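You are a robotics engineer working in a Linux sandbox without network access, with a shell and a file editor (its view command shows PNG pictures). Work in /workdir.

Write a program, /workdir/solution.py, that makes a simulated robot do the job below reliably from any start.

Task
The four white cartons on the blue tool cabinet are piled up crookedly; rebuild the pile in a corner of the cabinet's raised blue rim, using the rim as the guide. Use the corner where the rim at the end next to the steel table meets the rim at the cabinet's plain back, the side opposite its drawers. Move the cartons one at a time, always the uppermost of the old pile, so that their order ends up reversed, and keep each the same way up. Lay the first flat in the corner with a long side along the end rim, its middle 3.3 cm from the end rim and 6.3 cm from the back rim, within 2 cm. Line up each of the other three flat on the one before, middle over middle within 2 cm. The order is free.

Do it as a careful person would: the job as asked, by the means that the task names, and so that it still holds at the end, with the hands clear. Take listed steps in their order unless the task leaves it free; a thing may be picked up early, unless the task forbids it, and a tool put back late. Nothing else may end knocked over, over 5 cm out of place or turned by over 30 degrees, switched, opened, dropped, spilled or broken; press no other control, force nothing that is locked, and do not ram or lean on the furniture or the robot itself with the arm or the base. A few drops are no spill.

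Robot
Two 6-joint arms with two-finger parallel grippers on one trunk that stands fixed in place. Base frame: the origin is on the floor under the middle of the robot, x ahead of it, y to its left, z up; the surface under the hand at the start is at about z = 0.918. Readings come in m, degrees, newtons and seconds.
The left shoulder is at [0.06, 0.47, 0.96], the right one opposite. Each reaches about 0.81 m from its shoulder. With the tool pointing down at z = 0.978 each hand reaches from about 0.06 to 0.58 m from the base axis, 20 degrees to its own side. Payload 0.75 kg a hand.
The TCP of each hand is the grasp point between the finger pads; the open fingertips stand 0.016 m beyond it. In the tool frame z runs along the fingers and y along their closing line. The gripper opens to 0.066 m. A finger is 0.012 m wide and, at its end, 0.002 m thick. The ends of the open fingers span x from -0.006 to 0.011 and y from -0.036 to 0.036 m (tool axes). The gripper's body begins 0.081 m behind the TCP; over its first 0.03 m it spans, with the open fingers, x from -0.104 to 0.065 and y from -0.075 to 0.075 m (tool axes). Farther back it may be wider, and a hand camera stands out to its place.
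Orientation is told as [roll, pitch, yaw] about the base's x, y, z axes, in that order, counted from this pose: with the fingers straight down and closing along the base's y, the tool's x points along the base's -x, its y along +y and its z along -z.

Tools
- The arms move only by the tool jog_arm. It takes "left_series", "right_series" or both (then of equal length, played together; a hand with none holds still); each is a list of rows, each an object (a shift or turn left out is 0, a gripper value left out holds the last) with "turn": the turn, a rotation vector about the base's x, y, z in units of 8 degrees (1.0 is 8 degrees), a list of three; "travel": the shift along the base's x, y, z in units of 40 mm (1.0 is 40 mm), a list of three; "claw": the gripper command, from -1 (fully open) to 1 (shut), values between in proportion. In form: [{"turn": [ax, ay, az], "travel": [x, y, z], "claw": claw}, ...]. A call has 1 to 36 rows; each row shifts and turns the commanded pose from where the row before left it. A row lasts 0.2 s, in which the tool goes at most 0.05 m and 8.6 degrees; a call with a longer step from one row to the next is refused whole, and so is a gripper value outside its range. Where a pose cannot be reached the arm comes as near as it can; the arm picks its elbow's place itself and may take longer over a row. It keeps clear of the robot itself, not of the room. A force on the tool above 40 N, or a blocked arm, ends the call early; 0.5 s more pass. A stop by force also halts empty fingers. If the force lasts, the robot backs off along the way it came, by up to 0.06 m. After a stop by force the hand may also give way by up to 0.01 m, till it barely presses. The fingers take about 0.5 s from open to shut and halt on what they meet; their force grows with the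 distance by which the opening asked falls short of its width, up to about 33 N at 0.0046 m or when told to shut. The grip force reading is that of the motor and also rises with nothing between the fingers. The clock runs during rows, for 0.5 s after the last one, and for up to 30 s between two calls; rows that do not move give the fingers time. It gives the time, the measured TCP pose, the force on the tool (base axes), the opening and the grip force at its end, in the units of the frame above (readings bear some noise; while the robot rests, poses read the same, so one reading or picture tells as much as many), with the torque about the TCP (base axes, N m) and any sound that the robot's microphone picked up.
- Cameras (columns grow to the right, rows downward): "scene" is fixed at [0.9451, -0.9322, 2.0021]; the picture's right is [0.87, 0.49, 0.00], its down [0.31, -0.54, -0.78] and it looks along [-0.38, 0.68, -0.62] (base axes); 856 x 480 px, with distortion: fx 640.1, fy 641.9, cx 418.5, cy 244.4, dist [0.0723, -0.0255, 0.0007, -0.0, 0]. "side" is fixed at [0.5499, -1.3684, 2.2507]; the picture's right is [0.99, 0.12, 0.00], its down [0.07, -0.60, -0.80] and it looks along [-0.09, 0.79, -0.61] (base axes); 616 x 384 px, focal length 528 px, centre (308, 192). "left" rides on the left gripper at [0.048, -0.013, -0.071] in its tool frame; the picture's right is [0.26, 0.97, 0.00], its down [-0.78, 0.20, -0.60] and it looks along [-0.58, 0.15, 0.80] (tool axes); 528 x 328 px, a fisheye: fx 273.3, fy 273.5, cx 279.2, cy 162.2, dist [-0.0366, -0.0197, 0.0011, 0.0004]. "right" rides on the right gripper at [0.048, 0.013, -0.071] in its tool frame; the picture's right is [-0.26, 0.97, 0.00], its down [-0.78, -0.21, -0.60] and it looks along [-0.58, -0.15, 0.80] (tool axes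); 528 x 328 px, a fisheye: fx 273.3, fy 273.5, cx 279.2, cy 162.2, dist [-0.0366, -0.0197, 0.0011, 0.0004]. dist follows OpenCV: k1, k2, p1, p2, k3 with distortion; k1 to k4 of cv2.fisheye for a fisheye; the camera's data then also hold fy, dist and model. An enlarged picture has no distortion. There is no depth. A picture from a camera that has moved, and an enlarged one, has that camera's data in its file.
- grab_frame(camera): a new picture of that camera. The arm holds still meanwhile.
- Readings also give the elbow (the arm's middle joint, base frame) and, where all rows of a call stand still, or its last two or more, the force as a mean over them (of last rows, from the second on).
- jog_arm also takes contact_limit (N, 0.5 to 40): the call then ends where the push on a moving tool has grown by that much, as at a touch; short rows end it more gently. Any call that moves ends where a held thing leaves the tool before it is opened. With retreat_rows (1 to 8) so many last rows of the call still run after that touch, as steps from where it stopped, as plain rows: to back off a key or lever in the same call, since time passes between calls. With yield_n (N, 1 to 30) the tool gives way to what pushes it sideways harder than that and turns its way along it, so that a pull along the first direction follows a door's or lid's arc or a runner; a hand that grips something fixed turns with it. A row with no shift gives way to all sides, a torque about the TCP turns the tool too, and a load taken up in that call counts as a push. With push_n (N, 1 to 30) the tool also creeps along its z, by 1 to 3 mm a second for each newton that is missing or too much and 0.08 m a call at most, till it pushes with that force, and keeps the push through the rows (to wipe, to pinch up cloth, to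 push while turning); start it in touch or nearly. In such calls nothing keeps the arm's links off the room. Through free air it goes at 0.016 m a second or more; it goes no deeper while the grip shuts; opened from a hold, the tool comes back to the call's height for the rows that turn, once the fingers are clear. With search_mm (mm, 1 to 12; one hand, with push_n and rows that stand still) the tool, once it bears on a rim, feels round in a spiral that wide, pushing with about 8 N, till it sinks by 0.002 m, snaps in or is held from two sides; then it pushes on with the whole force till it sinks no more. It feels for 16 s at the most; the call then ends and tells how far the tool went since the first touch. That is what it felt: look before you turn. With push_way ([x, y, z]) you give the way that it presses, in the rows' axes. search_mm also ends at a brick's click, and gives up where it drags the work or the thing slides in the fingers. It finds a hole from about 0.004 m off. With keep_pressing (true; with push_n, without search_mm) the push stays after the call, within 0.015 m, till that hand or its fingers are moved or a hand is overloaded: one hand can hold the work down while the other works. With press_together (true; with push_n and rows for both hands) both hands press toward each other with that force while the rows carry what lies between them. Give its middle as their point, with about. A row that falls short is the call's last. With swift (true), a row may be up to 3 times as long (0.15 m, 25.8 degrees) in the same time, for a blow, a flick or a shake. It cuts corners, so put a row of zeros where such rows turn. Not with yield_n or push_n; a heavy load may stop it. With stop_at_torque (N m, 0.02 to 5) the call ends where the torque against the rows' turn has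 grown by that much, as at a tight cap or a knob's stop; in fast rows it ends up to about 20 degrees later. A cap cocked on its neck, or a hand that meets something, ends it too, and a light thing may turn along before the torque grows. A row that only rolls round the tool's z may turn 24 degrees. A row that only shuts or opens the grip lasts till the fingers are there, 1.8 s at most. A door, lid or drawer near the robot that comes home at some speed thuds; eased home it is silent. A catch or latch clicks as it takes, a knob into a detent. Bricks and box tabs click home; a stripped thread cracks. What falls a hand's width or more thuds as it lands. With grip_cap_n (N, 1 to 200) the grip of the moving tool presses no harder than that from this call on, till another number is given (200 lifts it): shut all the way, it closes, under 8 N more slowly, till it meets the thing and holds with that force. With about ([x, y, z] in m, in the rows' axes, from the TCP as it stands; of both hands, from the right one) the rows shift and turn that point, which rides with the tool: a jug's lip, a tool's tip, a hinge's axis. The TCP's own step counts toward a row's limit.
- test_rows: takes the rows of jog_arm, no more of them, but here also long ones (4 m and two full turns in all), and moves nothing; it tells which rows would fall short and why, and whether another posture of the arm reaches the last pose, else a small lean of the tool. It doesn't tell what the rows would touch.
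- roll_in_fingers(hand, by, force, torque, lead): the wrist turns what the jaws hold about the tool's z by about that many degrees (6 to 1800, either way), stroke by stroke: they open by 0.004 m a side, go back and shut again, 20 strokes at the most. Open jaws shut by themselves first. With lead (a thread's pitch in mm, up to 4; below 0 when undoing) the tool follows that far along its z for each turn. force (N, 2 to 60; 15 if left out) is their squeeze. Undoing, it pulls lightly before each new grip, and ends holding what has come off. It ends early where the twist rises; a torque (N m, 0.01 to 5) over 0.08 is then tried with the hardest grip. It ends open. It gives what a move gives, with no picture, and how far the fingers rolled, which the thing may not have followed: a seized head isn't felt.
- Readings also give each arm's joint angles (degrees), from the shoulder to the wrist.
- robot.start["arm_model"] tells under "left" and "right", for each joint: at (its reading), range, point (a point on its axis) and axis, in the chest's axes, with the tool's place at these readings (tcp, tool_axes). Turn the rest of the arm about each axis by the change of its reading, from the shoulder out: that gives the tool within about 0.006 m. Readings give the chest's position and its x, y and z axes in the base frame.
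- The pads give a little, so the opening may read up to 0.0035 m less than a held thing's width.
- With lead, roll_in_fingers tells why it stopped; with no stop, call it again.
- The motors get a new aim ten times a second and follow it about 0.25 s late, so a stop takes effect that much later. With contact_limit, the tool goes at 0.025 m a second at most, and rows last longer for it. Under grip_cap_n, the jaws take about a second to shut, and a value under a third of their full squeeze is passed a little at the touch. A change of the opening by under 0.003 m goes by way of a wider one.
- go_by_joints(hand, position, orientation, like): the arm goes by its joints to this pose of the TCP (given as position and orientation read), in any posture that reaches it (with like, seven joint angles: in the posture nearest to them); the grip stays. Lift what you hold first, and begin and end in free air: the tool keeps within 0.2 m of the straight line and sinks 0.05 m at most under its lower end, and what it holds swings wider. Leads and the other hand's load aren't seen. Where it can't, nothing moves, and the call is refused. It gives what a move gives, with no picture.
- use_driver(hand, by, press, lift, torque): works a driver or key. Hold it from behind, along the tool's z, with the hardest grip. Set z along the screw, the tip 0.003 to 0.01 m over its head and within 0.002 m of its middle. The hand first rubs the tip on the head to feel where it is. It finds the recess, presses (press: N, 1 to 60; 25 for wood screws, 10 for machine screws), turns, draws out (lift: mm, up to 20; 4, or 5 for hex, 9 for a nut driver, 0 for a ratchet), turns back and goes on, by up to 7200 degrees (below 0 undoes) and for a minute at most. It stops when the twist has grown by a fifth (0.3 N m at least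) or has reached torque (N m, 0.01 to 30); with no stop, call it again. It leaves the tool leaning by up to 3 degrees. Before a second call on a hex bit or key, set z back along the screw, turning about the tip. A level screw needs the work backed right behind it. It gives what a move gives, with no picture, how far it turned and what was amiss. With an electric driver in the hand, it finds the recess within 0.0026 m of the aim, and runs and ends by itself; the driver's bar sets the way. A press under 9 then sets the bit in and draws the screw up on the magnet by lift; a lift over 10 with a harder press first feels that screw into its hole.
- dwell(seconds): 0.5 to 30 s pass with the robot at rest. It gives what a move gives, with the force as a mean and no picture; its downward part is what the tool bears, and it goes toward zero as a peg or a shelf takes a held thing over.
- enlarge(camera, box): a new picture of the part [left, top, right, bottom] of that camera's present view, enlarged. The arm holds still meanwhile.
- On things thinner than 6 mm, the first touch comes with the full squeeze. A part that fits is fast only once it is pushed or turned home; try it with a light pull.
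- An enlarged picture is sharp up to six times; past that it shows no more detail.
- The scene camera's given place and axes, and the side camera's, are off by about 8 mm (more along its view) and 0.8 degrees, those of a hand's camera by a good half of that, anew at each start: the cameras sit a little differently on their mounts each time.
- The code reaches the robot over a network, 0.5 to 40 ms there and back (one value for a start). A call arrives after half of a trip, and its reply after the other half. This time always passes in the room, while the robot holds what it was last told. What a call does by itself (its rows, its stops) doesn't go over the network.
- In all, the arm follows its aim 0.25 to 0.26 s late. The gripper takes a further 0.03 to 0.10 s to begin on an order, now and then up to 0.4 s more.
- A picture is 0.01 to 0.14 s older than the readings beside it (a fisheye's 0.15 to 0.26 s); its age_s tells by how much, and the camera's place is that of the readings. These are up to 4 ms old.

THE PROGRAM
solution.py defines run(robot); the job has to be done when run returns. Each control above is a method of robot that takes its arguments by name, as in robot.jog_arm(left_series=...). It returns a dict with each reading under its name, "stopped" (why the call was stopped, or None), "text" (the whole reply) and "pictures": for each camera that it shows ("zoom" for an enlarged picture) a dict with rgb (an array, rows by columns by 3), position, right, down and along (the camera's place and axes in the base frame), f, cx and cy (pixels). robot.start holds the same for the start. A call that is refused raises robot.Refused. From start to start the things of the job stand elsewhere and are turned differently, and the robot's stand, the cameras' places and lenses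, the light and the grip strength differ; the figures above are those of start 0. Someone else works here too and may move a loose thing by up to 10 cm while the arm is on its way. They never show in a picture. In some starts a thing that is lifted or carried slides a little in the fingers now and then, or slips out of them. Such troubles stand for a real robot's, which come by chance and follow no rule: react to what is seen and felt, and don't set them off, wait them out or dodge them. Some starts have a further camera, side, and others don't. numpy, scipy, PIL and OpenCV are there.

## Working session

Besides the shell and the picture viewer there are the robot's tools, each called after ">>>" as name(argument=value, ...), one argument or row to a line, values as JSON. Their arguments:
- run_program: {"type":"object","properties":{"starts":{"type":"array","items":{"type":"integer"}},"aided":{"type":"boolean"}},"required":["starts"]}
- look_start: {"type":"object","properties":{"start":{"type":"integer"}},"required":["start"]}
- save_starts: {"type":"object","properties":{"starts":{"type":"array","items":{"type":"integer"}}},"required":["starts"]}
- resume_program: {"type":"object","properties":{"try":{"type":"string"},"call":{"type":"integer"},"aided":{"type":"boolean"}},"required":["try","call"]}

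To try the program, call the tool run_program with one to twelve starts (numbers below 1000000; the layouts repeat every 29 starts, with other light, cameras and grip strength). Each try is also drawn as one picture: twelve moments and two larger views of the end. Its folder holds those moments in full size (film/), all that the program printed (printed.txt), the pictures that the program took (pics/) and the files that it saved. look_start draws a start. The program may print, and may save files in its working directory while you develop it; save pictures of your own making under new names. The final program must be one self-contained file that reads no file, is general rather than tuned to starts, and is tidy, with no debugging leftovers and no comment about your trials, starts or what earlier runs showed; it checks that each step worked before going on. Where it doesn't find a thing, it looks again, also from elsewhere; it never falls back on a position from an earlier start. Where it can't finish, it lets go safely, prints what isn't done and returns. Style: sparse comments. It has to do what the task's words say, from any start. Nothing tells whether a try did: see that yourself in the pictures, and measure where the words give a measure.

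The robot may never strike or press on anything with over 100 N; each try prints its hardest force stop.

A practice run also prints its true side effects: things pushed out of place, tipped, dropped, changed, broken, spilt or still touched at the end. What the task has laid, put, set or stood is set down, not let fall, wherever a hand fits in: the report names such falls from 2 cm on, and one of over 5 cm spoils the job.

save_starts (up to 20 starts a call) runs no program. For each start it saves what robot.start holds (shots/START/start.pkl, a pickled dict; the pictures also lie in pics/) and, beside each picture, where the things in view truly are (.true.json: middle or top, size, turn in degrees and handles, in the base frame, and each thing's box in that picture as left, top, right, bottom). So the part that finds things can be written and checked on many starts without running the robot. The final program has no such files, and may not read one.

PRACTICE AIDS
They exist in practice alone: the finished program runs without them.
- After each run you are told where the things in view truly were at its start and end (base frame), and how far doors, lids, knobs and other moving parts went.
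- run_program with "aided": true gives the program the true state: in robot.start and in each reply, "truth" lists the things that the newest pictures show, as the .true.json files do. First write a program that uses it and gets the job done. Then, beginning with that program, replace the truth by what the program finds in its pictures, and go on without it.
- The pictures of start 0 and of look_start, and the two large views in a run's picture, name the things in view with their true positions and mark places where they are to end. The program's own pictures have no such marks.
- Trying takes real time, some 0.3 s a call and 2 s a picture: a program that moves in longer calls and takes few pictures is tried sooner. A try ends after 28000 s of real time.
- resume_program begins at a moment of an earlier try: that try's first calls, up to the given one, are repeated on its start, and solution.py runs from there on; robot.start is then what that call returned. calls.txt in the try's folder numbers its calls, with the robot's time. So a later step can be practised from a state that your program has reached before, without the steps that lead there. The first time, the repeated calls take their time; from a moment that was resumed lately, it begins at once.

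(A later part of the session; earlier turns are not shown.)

```bash
cd /workdir; ls; cat build; wc -l src/*.py dev/debug_tail.py; cat dev/debug_tail.py
```

```text
__pycache__
build
dev
pics
py
runs
shots
solution.py
src
src_v1
src_v2
src_v3
start0
view
#!/bin/bash
cd /workdir
cat src/p*.py > solution.py
if [ -n "$1" ]; then echo "VERBOSE=$1" >> solution.py; cat dev/debug_tail.py >> solution.py; fi
python3 -m py_compile solution.py && wc -l solution.py
  618 src/p1_vision.py
  226 src/p2_arm.py
  225 src/p3_scene.py
  316 src/p4_plan.py
  311 src/p5_job.py
  120 dev/debug_tail.py
 1816 total


# ---- debug wrapper (development only) ----
import pickle as _pk, time as _tm, traceback as _tb
def _f(v,s='%.1f'): return ' '.join(s%x for x in np.ravel(v))
class _Rec:
    def __init__(s,robot):
        s._r=robot; s.start=robot.start; s.Refused=robot.Refused; s.log=[('start',{},s._strip(robot.start))]; s.t=0; s.truth=None
    def _strip(s,r):
        r=dict(r); r['pictures']={k:{a:b for a,b in v.items() if a!='rgb'} for k,v in (r.get('pictures') or {}).items()}; return r
    def __getattr__(s,n):
        def call(**k):
            r=getattr(s._r,n)(**k); s.log.append((n,k,s._strip(r))); s.t=r.get('time_s',s.t)
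            if r.get('truth'): s.truth=r['truth']
            if r.get('stopped') or 'sound' in r.get('text','').lower() or 'thud' in r.get('text','').lower(): _p('!!',n,r.get('stopped'),'|',r['text'][:400].replace('\n',' / '))
            return r
        return call
_R=[None]; _MOV=[]; _ERR=[]; _FITS=[]; _V=[1]
_OUT=[None]
def _p(*a): print('[%3d %5.1f]'%(len(_R[0].log)-1,_R[0].t),*a,file=_OUT[0],flush=True)
def _yaw(R): return np.degrees(np.arctan2(R[1,0],R[0,0]))
def _wrap(cls,name,after=None,before=None):
    old=getattr(cls,name) if not isinstance(cls,dict) else cls[name]
    def new(*a,**k):
        t0=_tm.process_time(); b=before(*a,**k) if before else None
        try: r=old(*a,**k)
        except Exception as e:
            if after: after(e,b,_tm.process_time()-t0,*a,**k)
            raise
        if after: after(r,b,_tm.process_time()-t0,*a,**k)
        return r
    if isinstance(cls,dict): cls[name]=new
    else: setattr(cls,name,new)
_wrap(Fit,'refine',lambda r,b,dt,s,*a,**k:_FITS.append(s) if (not _FITS or _FITS[-1] is not s) else None)
def _mv(r,b,dt,s,poses,pace=0):
    _MOV.append((s.hand,b[0],s.q.copy(),s.joints_for(poses[-1].R,poses[-1].t),s.aim.R,s.aim.t,poses[-1].t-b[1],s.tool.t-poses[-1].t,s.load is not None,b[2]))
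    if _V[0]>1: _p('   follow',s.hand,'by',_f((poses[-1].t-b[1])*1000,'%.0f'),'miss',_f((s.tool.t-poses[-1].t)*1000),'rot',_f(rotvec(s.tool.R@poses[-1].R.T)/DEG),'bend %.0f'%(s.q[2]/DEG),'n',len(poses))
_wrap(Arm,'follow',_mv,lambda s,*a,**k:(s.q.copy(),s.tool.t.copy(),__import__('sys')._getframe(2).f_code.co_name))
def _lie(R):
    u=up_axis(R); return ('E' if u[0] else 'S' if u[1] else 'U' if u[2]>0 else 'D')+('' if tilt_of(R)<0.01 else '~%.0f'%(tilt_of(R)/DEG))
def _tru(sc,c):
    T=_R[0].truth
    if not T: return ''
    T=T['things'] if isinstance(T,dict) else T
    cab=[x['top'] for x in T if x['name']=='tool cabinet top']
    if cab: _R[0].cab=np.array(cab[0])
    cs=[x for x in T if 'carton' in x['name']]
    if not cs or 'cab' not in _R[0].__dict__: return ''
    R,t=c.pose(); l=sc.cabinet.to_local(t)
    x=min(cs,key=lambda x:norm(np.array(x['centre'])-_R[0].cab-l))
    return 'vs truth '+_f((l-(np.array(x['centre'])-_R[0].cab))*1000)+' yaw %.1f tilt %.1f/%s'%((_yaw(sc.cabinet.R.T@R)-x['yaw']-90+90)%180-90,tilt_of(R)/DEG,x['tilt'])
def _sup(sc,f):
    vs=[]
    for s,_ in f.matches:
        if s.view not in vs: vs.append(s.view)
    return ' | '.join(' '.join('%d/%d'%(100*f.support(o,v)[0],f.support(o,v)[1]) for o in [sc.cabinet]+sc.cartons) for v in vs)
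def _seen(name):
    def after(r,b,dt,sc,*a,**k):
        arm=[x for x in a if isinstance(x,Arm)]; c=[x for x in a if isinstance(x,Box)] or ([arm[0].load] if arm and arm[0].load is not None else sc.cartons[-1:])
        m=name+(' FAIL' if isinstance(r,Exception) or r is False else '')+' %.1fs '%dt
        if _FITS and sc.cabinet is not None: m+=_sup(sc,_FITS[-1])
        if arm:
            e=Frame(arm[0].tool.R@arm[0].reading.R.T,arm[0].tool.t-arm[0].reading.t); m+='  err '+_f(e.t*1000)+' r '+_f(rotvec(e.R)/DEG)
            _ERR.append((name,arm[0].hand,arm[0].q.copy(),arm[0].reading.R,e.R,e.t,arm[0].load is not None))
        if c: m+='  '+_tru(sc,c[0])
        _p(m)
        if name in('survey','search') and sc.cabinet is not None:
            _p('  cab',_f(sc.cabinet.t,'%.3f'),'%.1f'%_yaw(sc.cabinet.R))
            for c in sc.order: _p('  ',_f(c.t,'%.3f'),'%.1f'%_yaw(c.R),_lie(c.R),'LOST' if c in sc.lost else '',_tru(sc,c))
        if _HOOK[0]: _HOOK[0](name,sc,_FITS[:])
        del _FITS[:]
    return after
_HOOK=[None]
for _n in ('survey','place_tool','confirm','watch','watch_load','search'):
    if hasattr(Scene,_n): _wrap(Scene,_n,_seen(_n))
def _cal(r,b,dt,s):
    f=_FITS[-1]; _p('calibrate',s.hand,'%.2f/%d'%f.support(s.tool),_f(f.x*f.sigma*([1000]*3+[57.3]*3)))
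_wrap(Arm,'calibrate',_cal)
def _gi(g,R):
    up=up_axis(R); return '%.0f/%.0f/%.0f/%.0f'%(np.degrees(np.arctan2(-g.R[0,:,0]@up,-g.R[0,:,2]@up)),1000*g.pad[0,0]*np.sign(g.R[0,0,0]),np.degrees(np.arcsin(g.R[0,:,2]@g.across[0])),1000*g.approach(R)[0][0])
def _pl(r,b,dt,sc,c,g,*a):
    if r is None or isinstance(r,Exception): return _p('PLAN FAIL %.1fs'%dt,r)
    _p('PLAN %.1fs'%dt,'#%d'%sc.order.index(c),r[0].hand,'grip',_gi(r[1],c.R),'from',_f(c.t,'%.3f'),'%.0f'%_yaw(c.R),_lie(c.R),'to',_f(r[2].t,'%.3f'),'%.0f'%_yaw(r[2].R),_lie(r[2].R),'direct' if g is not None and norm(r[2].t-g.t)<1e-6 else 'RELAY')
_wrap(globals(),'plan_move',_pl)
_wrap(Arm,'set_claw',lambda r,b,dt,s,c:_p('claw',c,'gap %.4f'%s.gap))
_wrap(Arm,'centre_on',lambda r,b,dt,s,c,ax,tol:_p('   centred %.1f mm in %d'%(1000*(s.tool.to_room(PAD)-c.t)@(c.R@ax),len(_R[0].log)-b)) if _V[0]>1 and not isinstance(r,Exception) else None,lambda *a:len(_R[0].log))
def _rl(r,b,dt,sc,c,views):
    if sc.label is not None: _p('   label',_f([l@sc.label for l in labels(views,c,sc.others(c))],'%.2f'),_lie(c.R),'FLIPPED' if c.R[:,2]@b<0 else '')
_wrap(Scene,'read_label',_rl,lambda sc,c,v:c.R[:,2].copy())
_wrap(globals(),'plan_push',lambda r,b,dt,sc,c:r is None or isinstance(r,Exception) or _p('PUSH %.1fs'%dt,r[0].hand,_f(r[2]*1000)))
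_wrap(Trouble,'__init__',lambda r,b,dt,s,*a:_p('TROUBLE',*a))
_wrap(Halt,'__init__',lambda r,b,dt,s,*a:_p('HALT',*a))
_DROPPED=set(); _RNG=[None]
if VERBOSE>=3:
    _jog=Arm.jog
    def _dropjog(s,rows):
        import sys
        names=[]; f=sys._getframe()
        while f: names.append(f.f_code.co_name); f=f.f_back
        if _RNG[0] is None: _RNG[0]=np.random.default_rng(int(abs(_R[0].start['pictures']['scene']['position'][0])*1e6)+VERBOSE)
        if s.load is not None and 'travel' in names and s.load not in _DROPPED and len(rows)>6:
            _DROPPED.add(s.load)
            if _RNG[0].uniform()<0.75:
                i=int(_RNG[0].integers(1,len(rows)-4))
                for r in rows[:i+1:-1]: s.aim=Frame(turn(-np.array(r['turn'])*8*DEG)@s.aim.R,s.aim.t-np.array(r['travel'])*0.04)
                rows=rows[:i]+[dict(r,claw=-1.0) for r in rows[i:i+2]]+[{'claw':-1.0}]*2+[{'claw':1.0}]*4
                _p('FORCED DROP at row',i)
                _jog(s,rows)
                raise Trouble('forced')
        _jog(s,rows)
    Arm.jog=_dropjog
_run=run
def run(robot):
    _R[0]=_Rec(robot); _V[0]=VERBOSE; _w=_tm.time()
    if getattr(robot,'replay',False) is not True: _OUT[0]=open('dbg.txt','w')
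    try: _run(_R[0])
    except Exception as e: _p(_tb.format_exc()[-1500:]); print('CRASH',repr(e))
    _p('END cpu %.0f wall %.0f'%(_tm.process_time(),_tm.time()-_w),_tm.ctime())
    if getattr(robot,'replay',False) is not True:
        _pk.dump({'log':_R[0].log,'mov':_MOV,'err':_ERR},open('rec.pkl','wb'))
```

```bash
cd /workdir; cat src/p5_job.py
```

```text
CLEAR_OF_RIM = np.array([0.007, 0.014, 0.0])
AGAINST_RIM = np.array([-0.003, -0.0025, 0.0])
MOST_MOVES = 10
MOST_TROUBLES = 14


def matches(carton, goal, metres, degrees):
    skew = np.arcsin(min(1.0, abs(carton.R[:, 0] @ goal.R[:, 1])))
    return carton.R[2, 2] > np.cos(3 * DEG) and norm(carton.t - goal.t) < metres and skew < degrees * DEG


class Job:
    def __init__(self, robot):
        self.arms = [Arm(robot, hand) for hand in HANDS]
        self.scene = Scene(robot, self.arms)
        self.active = None
        self.laid = set()
        self.moves = Counter()
        self.to_clear = []

    def goal(self, level):
        """Where this carton belongs: on the one before, and of such places the nearest to the corner's."""
        goal = self.scene.corner(level)
        if level:
            over = self.scene.order[level - 1].t + EZ * CARTON[2]
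            goal.t = over + limited((goal.t - over) * [1, 1, 0], 0.003)
        return goal

    def landing(self, level):
        """The first carton comes down beside its place, clear of the rim, and is then slid against it."""
        return self.scene.cabinet.R @ CLEAR_OF_RIM * (level == 0)

    def finished(self):
        """How many cartons, from the lowest up, are where they belong."""
        done = (carton in self.laid and carton not in self.scene.lost and matches(carton, self.goal(level), 0.014, 8)
                for level, carton in enumerate(self.scene.order))
        return sum(itertools.takewhile(bool, done))

    def travel(self, arm, pose):
        obstacles = self.scene.obstacles(arm.load) + [box for other in self.arms if other is not arm for box in other.boxes()]
        arm.follow(route(arm, pose, obstacles), 0.04 if arm.load is None else 0.025)

    def use(self, arm):
        """One arm at a time is over the cabinet; the other waits near its shoulder."""
        if self.active not in (None, arm):
            self.travel(self.active, parking(self.active))
        self.active = arm

    def hand_view(self, arm, pose):
        """A view from this pose with camera and tool fixed by the pictures, if that works out."""
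        self.use(arm)
        self.travel(arm, pose)
        view = arm.calibrate() if arm.mount is None else arm.look()
        if view is None or (self.scene.order and not self.scene.place_tool(arm, view)):
            return []
        view.camera.attach(None)
        return [view]

    def prepare(self, arm, target):
        """Finds how the hand camera and the tool truly sit."""
        poses = [pose for pitch in (45, 60) for pose in lookouts(arm, target, self.scene.obstacles(), pitch * DEG)[:2]]
        if not any(self.hand_view(arm, pose) for pose in poses):
            raise Trouble(f"the {arm.hand} hand's camera could not be lined up")

    def look_around(self, find, what):
        """Tries to find things with the fixed cameras, then also with a hand's camera from one place after another."""
        if find([]):
            return
        for choice, arm in itertools.product((0, 2, 5), self.arms):
            target = np.array([0.5, 0.15, MAT_Z])
            if self.scene.order:
                target = self.scene.cabinet.t + [0, 0.5, 0] * (self.scene.lost[0].t - self.scene.cabinet.t)
            for pose in lookouts(arm, target, self.scene.obstacles(), None if arm.mount else 45 * DEG)[choice:choice + 1]:
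                if find(self.hand_view(arm, pose)):
                    return
        raise Halt(f"{what} could not be found")

    def line_up(self, arm, grip, carton):
        """Brings the open fingers just over the carton, which has to be where the plan took it to be."""
        planned = Frame(carton.R, carton.t)
        self.travel(arm, raised(arm, grip.on(carton, HOVER), 0))
        for looks in range(4):
            if looks:
                arm.settle(grip.on(carton, ENTRY), 0.005)
            self.scene.watch(arm, carton, rough=not looks, close_ups=not looks)
            if not carton.is_at(planned, 0.012, 10):
                raise Trouble("a carton has moved")
            if looks and arm.tool.is_at(grip.on(carton, ENTRY), 0.007, 2.5):
                return
        raise Trouble("the fingers do not line up with the carton")

    def pick(self, arm, grip, carton):
        scene = self.scene
        self.line_up(arm, grip, carton)
        (depth,), (away,) = grip.approach(carton.R)
        away, up = carton.R @ away, carton.R @ up_axis(carton.R)
        for above in (0.006, -0.006, *np.arange(-0.022, 0.006 - depth, -0.016), None, None):
            if (arm.tool.t - grip.on(carton, above).t) @ up > 0.003:
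                arm.centre_on(carton, grip.across[0], 0.001 if above and above > -0.01 else 0.002)
                arm.shift(away * ((grip.on(carton, above).t - arm.tool.t) @ up), 0.006)
        scene.watch(arm, carton, rough=False)
        if (arm.tool.t - grip.on(carton).t) @ up > 0.007:
            raise Trouble("the fingers did not get round the carton")
        arm.centre_on(carton, grip.across[0], 0.002)
        self.laid.discard(carton)
        arm.set_claw(1.0)
        if not -0.008 < arm.gap - CARTON @ np.abs(grip.across[0]) < 0.003:
            raise Trouble("the fingers missed the carton")
        across = carton.R @ grip.across[0]
        carton.t = carton.t + across * ((arm.tool.to_room(PAD) - carton.t) @ across)
        carton.attach(arm.tool)
        arm.load = carton
        arm.follow([raised(arm, arm.tool, LIFT)], 0.012)
        scene.watch_load(arm)

    def holding(self, arm, target, shift):
        """The tool pose that puts the held carton at the target's pose, shifted."""
        pose = Grips.present(arm).on(target)
        if (joint_room(arm.joints_for(pose.R, pose.t)) < -5 * DEG
                or not Grips.present(arm).fit(arm, target, self.scene.obstacles(arm.load), -0.003)[0]):
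            raise Trouble("the carton has slid too far in the fingers")
        return Frame(pose.R, pose.t + shift)

    def lower(self, arm, target, aside=np.zeros(3)):
        """Lines the held carton up just over the target, shifted aside, and lowers it till it rests."""
        for _ in range(3):
            arm.settle(self.holding(arm, target, aside + EZ * 0.014), 0.004)
            self.scene.watch_load(arm)
            R, t = arm.load.pose()
            if norm((target.t + aside - t)[:2]) < 0.004 and norm(rotvec(target.R @ R.T)) < 2.5 * DEG:
                break
        return self.touch_down(arm, target.t[2])

    def touch_down(self, arm, height):
        """Lowers the held carton to this height and on till the arm stops following; tells how far the aim went beyond."""
        sag = arm.aim.t[2] - arm.reading.t[2]
        try:
            arm.shift(-EZ * (max(arm.load.pose()[1][2] - height, 0) + 0.002), 0.005)
            for _ in range(6):
                before = arm.tool.t[2]
                arm.shift(-EZ * 0.004, 0.005)
                if before - arm.tool.t[2] < 0.002:
                    break
        except Trouble:
            if not arm.holds() or arm.load.pose()[1][2] > height + 0.006:
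                raise
            return 0.0
        return max(sag - arm.aim.t[2] + arm.reading.t[2], 0.0)

    def place(self, arm, target, level=None):
        """Sets the held carton down at the target. One for the new pile is checked as it rests, and set right."""
        scene, carton, aside = self.scene, arm.load, self.landing(level)
        self.travel(arm, raised(arm, self.holding(arm, target, aside), LIFT))
        scene.watch_load(arm, close_ups=True, bases=[other for other in scene.others(carton) if rests_on(target, other)])
        pressed = self.lower(arm, target, aside)
        if level is not None:
            scene.watch_load(arm, close_ups=True, floor=target.t[2] - CARTON[2] / 2)
            if level == 0:
                arm.follow([self.holding(arm, target, scene.cabinet.R @ AGAINST_RIM + EZ * 0.7 * pressed)], 0.004)
                self.touch_down(arm, target.t[2])
            elif not Frame(*carton.pose()).is_at(target, 0.005, 4):
                arm.shift(EZ * (pressed + 0.012), 0.006)
                self.lower(arm, target)
        grip = Grips.present(arm)
        arm.let_go()
        arm.set_claw(-1.0)
        carton.R, carton.t[2] = levelled(carton.R), target.t[2]
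        (depth,), (away,) = grip.approach(carton.R)
        out = [Frame(arm.tool.R, arm.tool.t + carton.R @ away * (depth + above)) for above in (-0.005, ENTRY, HOVER)]
        arm.follow([*out[:2], raised(arm, out[2], 0)], 0.012)
        scene.watch(arm, carton, close_ups=True)

    def push(self, arm, carton, poses, way):
        self.travel(arm, poses[0])
        before = carton.t.copy()
        with contextlib.suppress(Trouble):
            self.scene.watch(arm, carton)
        poses = [Frame(pose.R, pose.t + carton.t - before) for pose in poses]
        arm.set_claw(1 - 2 * PUSH_GAP / OPEN_GAP)
        arm.settle(poses[0], 0.004)
        arm.follow(poses[1:2], 0.012)
        arm.settle(poses[1], 0.004)
        arm.follow(poses[2:4], 0.008)
        carton.t = carton.t + way
        self.scene.lost.append(carton)
        arm.follow(poses[4:], 0.015)

    def put_aside(self, arm):
        """Sets the held carton on a free spot of the mat, lying as it does now."""
        scene, grip = self.scene, Grips.present(arm)
        spots = free_spots(scene, arm.load, levelled(arm.load.pose()[0]))
        move = best_spot(spots, [(arm, grip, grip.strain(arm, *spots[:2]))], scene.obstacles(arm.load))
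        if move is None:
            raise Halt("there is no room to set a carton down")
        self.place(arm, move[-1])

    def withdraw(self):
        """Empties the working hand and takes it out of the way."""
        arm = self.active
        if arm is None:
            return
        if arm.load is not None and arm.holds():
            self.put_aside(arm)
        elif arm.load is not None:
            self.scene.lost.append(arm.let_go())
        if arm.holds() and arm.gap < OPEN_GAP - 0.002:
            arm.set_claw(-1.0)
        if arm.tool.t[2] < MAT_Z + 0.25:
            arm.follow([raised(arm, arm.tool, 0.05)], 0.015)
        if arm.gap < OPEN_GAP - 0.002:
            arm.set_claw(-1.0)
        self.use(None)

    def next_move(self):
        """The carton to move next and its goal; one that is only in the way has none."""
        scene, level = self.scene, self.finished()
        carton, goal = scene.order[level], self.goal(level)
        needed = np.concatenate([goal.to_room(CARTON_POINTS) + shift for shift in (0, self.landing(level))])
        in_way = (self.to_clear or scene.cover(carton)
                  or [other for other in scene.order[level + 1:] if other.distance(needed).min() < 0.008])
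        while in_way:
            carton, goal = in_way[0], None
            in_way = scene.cover(carton)
        return carton, goal

    def make_room(self, carton):
        """Has the nearest neighbour of a carton that no hand can get at set aside, and then that carton."""
        gaps = {other: other.distance(carton.to_room(CARTON_POINTS)).min() for other in self.scene.others(carton)
                if other not in self.to_clear and not self.scene.cover(other)}
        if min(gaps.values(), default=np.inf) > 0.15:
            raise Halt("a carton is out of reach")
        self.to_clear = [min(gaps, key=gaps.get)] + (self.to_clear or [carton])

    def step(self):
        """Takes the next carton a step on; tells whether the one to move after that shows where it should."""
        scene = self.scene
        carton, goal = self.next_move()
        if self.moves[carton] == MOST_MOVES:
            raise Halt("a carton will not stay where it is put")
        move = plan_move(scene, carton, goal, 4.0 * 3 ** self.moves[carton])
        arm, *plan = move or plan_push(scene, carton) or [None]
        if arm is None:
            self.make_room(carton)
            return True
        if not arm.sightings:
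            self.prepare(arm, carton.t)
            return True
        self.use(arm)
        if move is None:
            self.moves[carton] += 1
            self.push(arm, carton, *plan)
            return False
        grip, target = plan
        self.pick(arm, grip, carton)
        self.moves[carton] += 1
        final = goal is not None and norm(target.t - goal.t) < 1e-6
        self.place(arm, target, scene.order.index(carton) if final else None)
        self.to_clear = [other for other in self.to_clear if other is not carton]
        if final and (matches(carton, goal, 0.009, 5) or self.moves[carton] > 4):
            self.laid.add(carton)
        if self.finished() == 4:
            return False
        following = self.next_move()[0]
        return following is carton or scene.confirm(following, scene.close_ups(following.t))

    def work(self):
        for arm in self.arms:
            arm.follow([parking(arm)])
        self.look_around(self.scene.survey, "the pile")
        sure = True
        for _ in range(MOST_TROUBLES):
            try:
                while not sure or self.finished() < 4:
                    if sure:
                        sure = self.step()
                    else:
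                        self.withdraw()
                        self.look_around(self.scene.search, "a carton")
                        sure = True
                self.use(None)
                return
            except Trouble as trouble:
                print(f"Looking again, since {trouble}.")
                sure = False
        raise Halt("too much went wrong")

    def give_up(self):
        """Sets down what is held and draws the hand back, as far as that can be done."""
        arm = self.active
        for _ in range(3):
            try:
                return self.withdraw()
            except (Trouble, Halt):
                if arm.load is not None and arm.holds():
                    with contextlib.suppress(Trouble):
                        self.touch_down(arm, self.scene.floor_under(arm.load) + half_height(arm.load.pose()[0]))
                        arm.let_go()
                        arm.set_claw(-1.0)


def run(robot):
    job = Job(robot)
    try:
        job.work()
        print("Done: the four cartons are piled in the corner.")
    except (Trouble, Halt, robot.Refused) as reason:
        print(f"Not done: {reason}. Only {job.finished()} of the four cartons are piled in the corner.")
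        with contextlib.suppress(robot.Refused):
            job.give_up()
```

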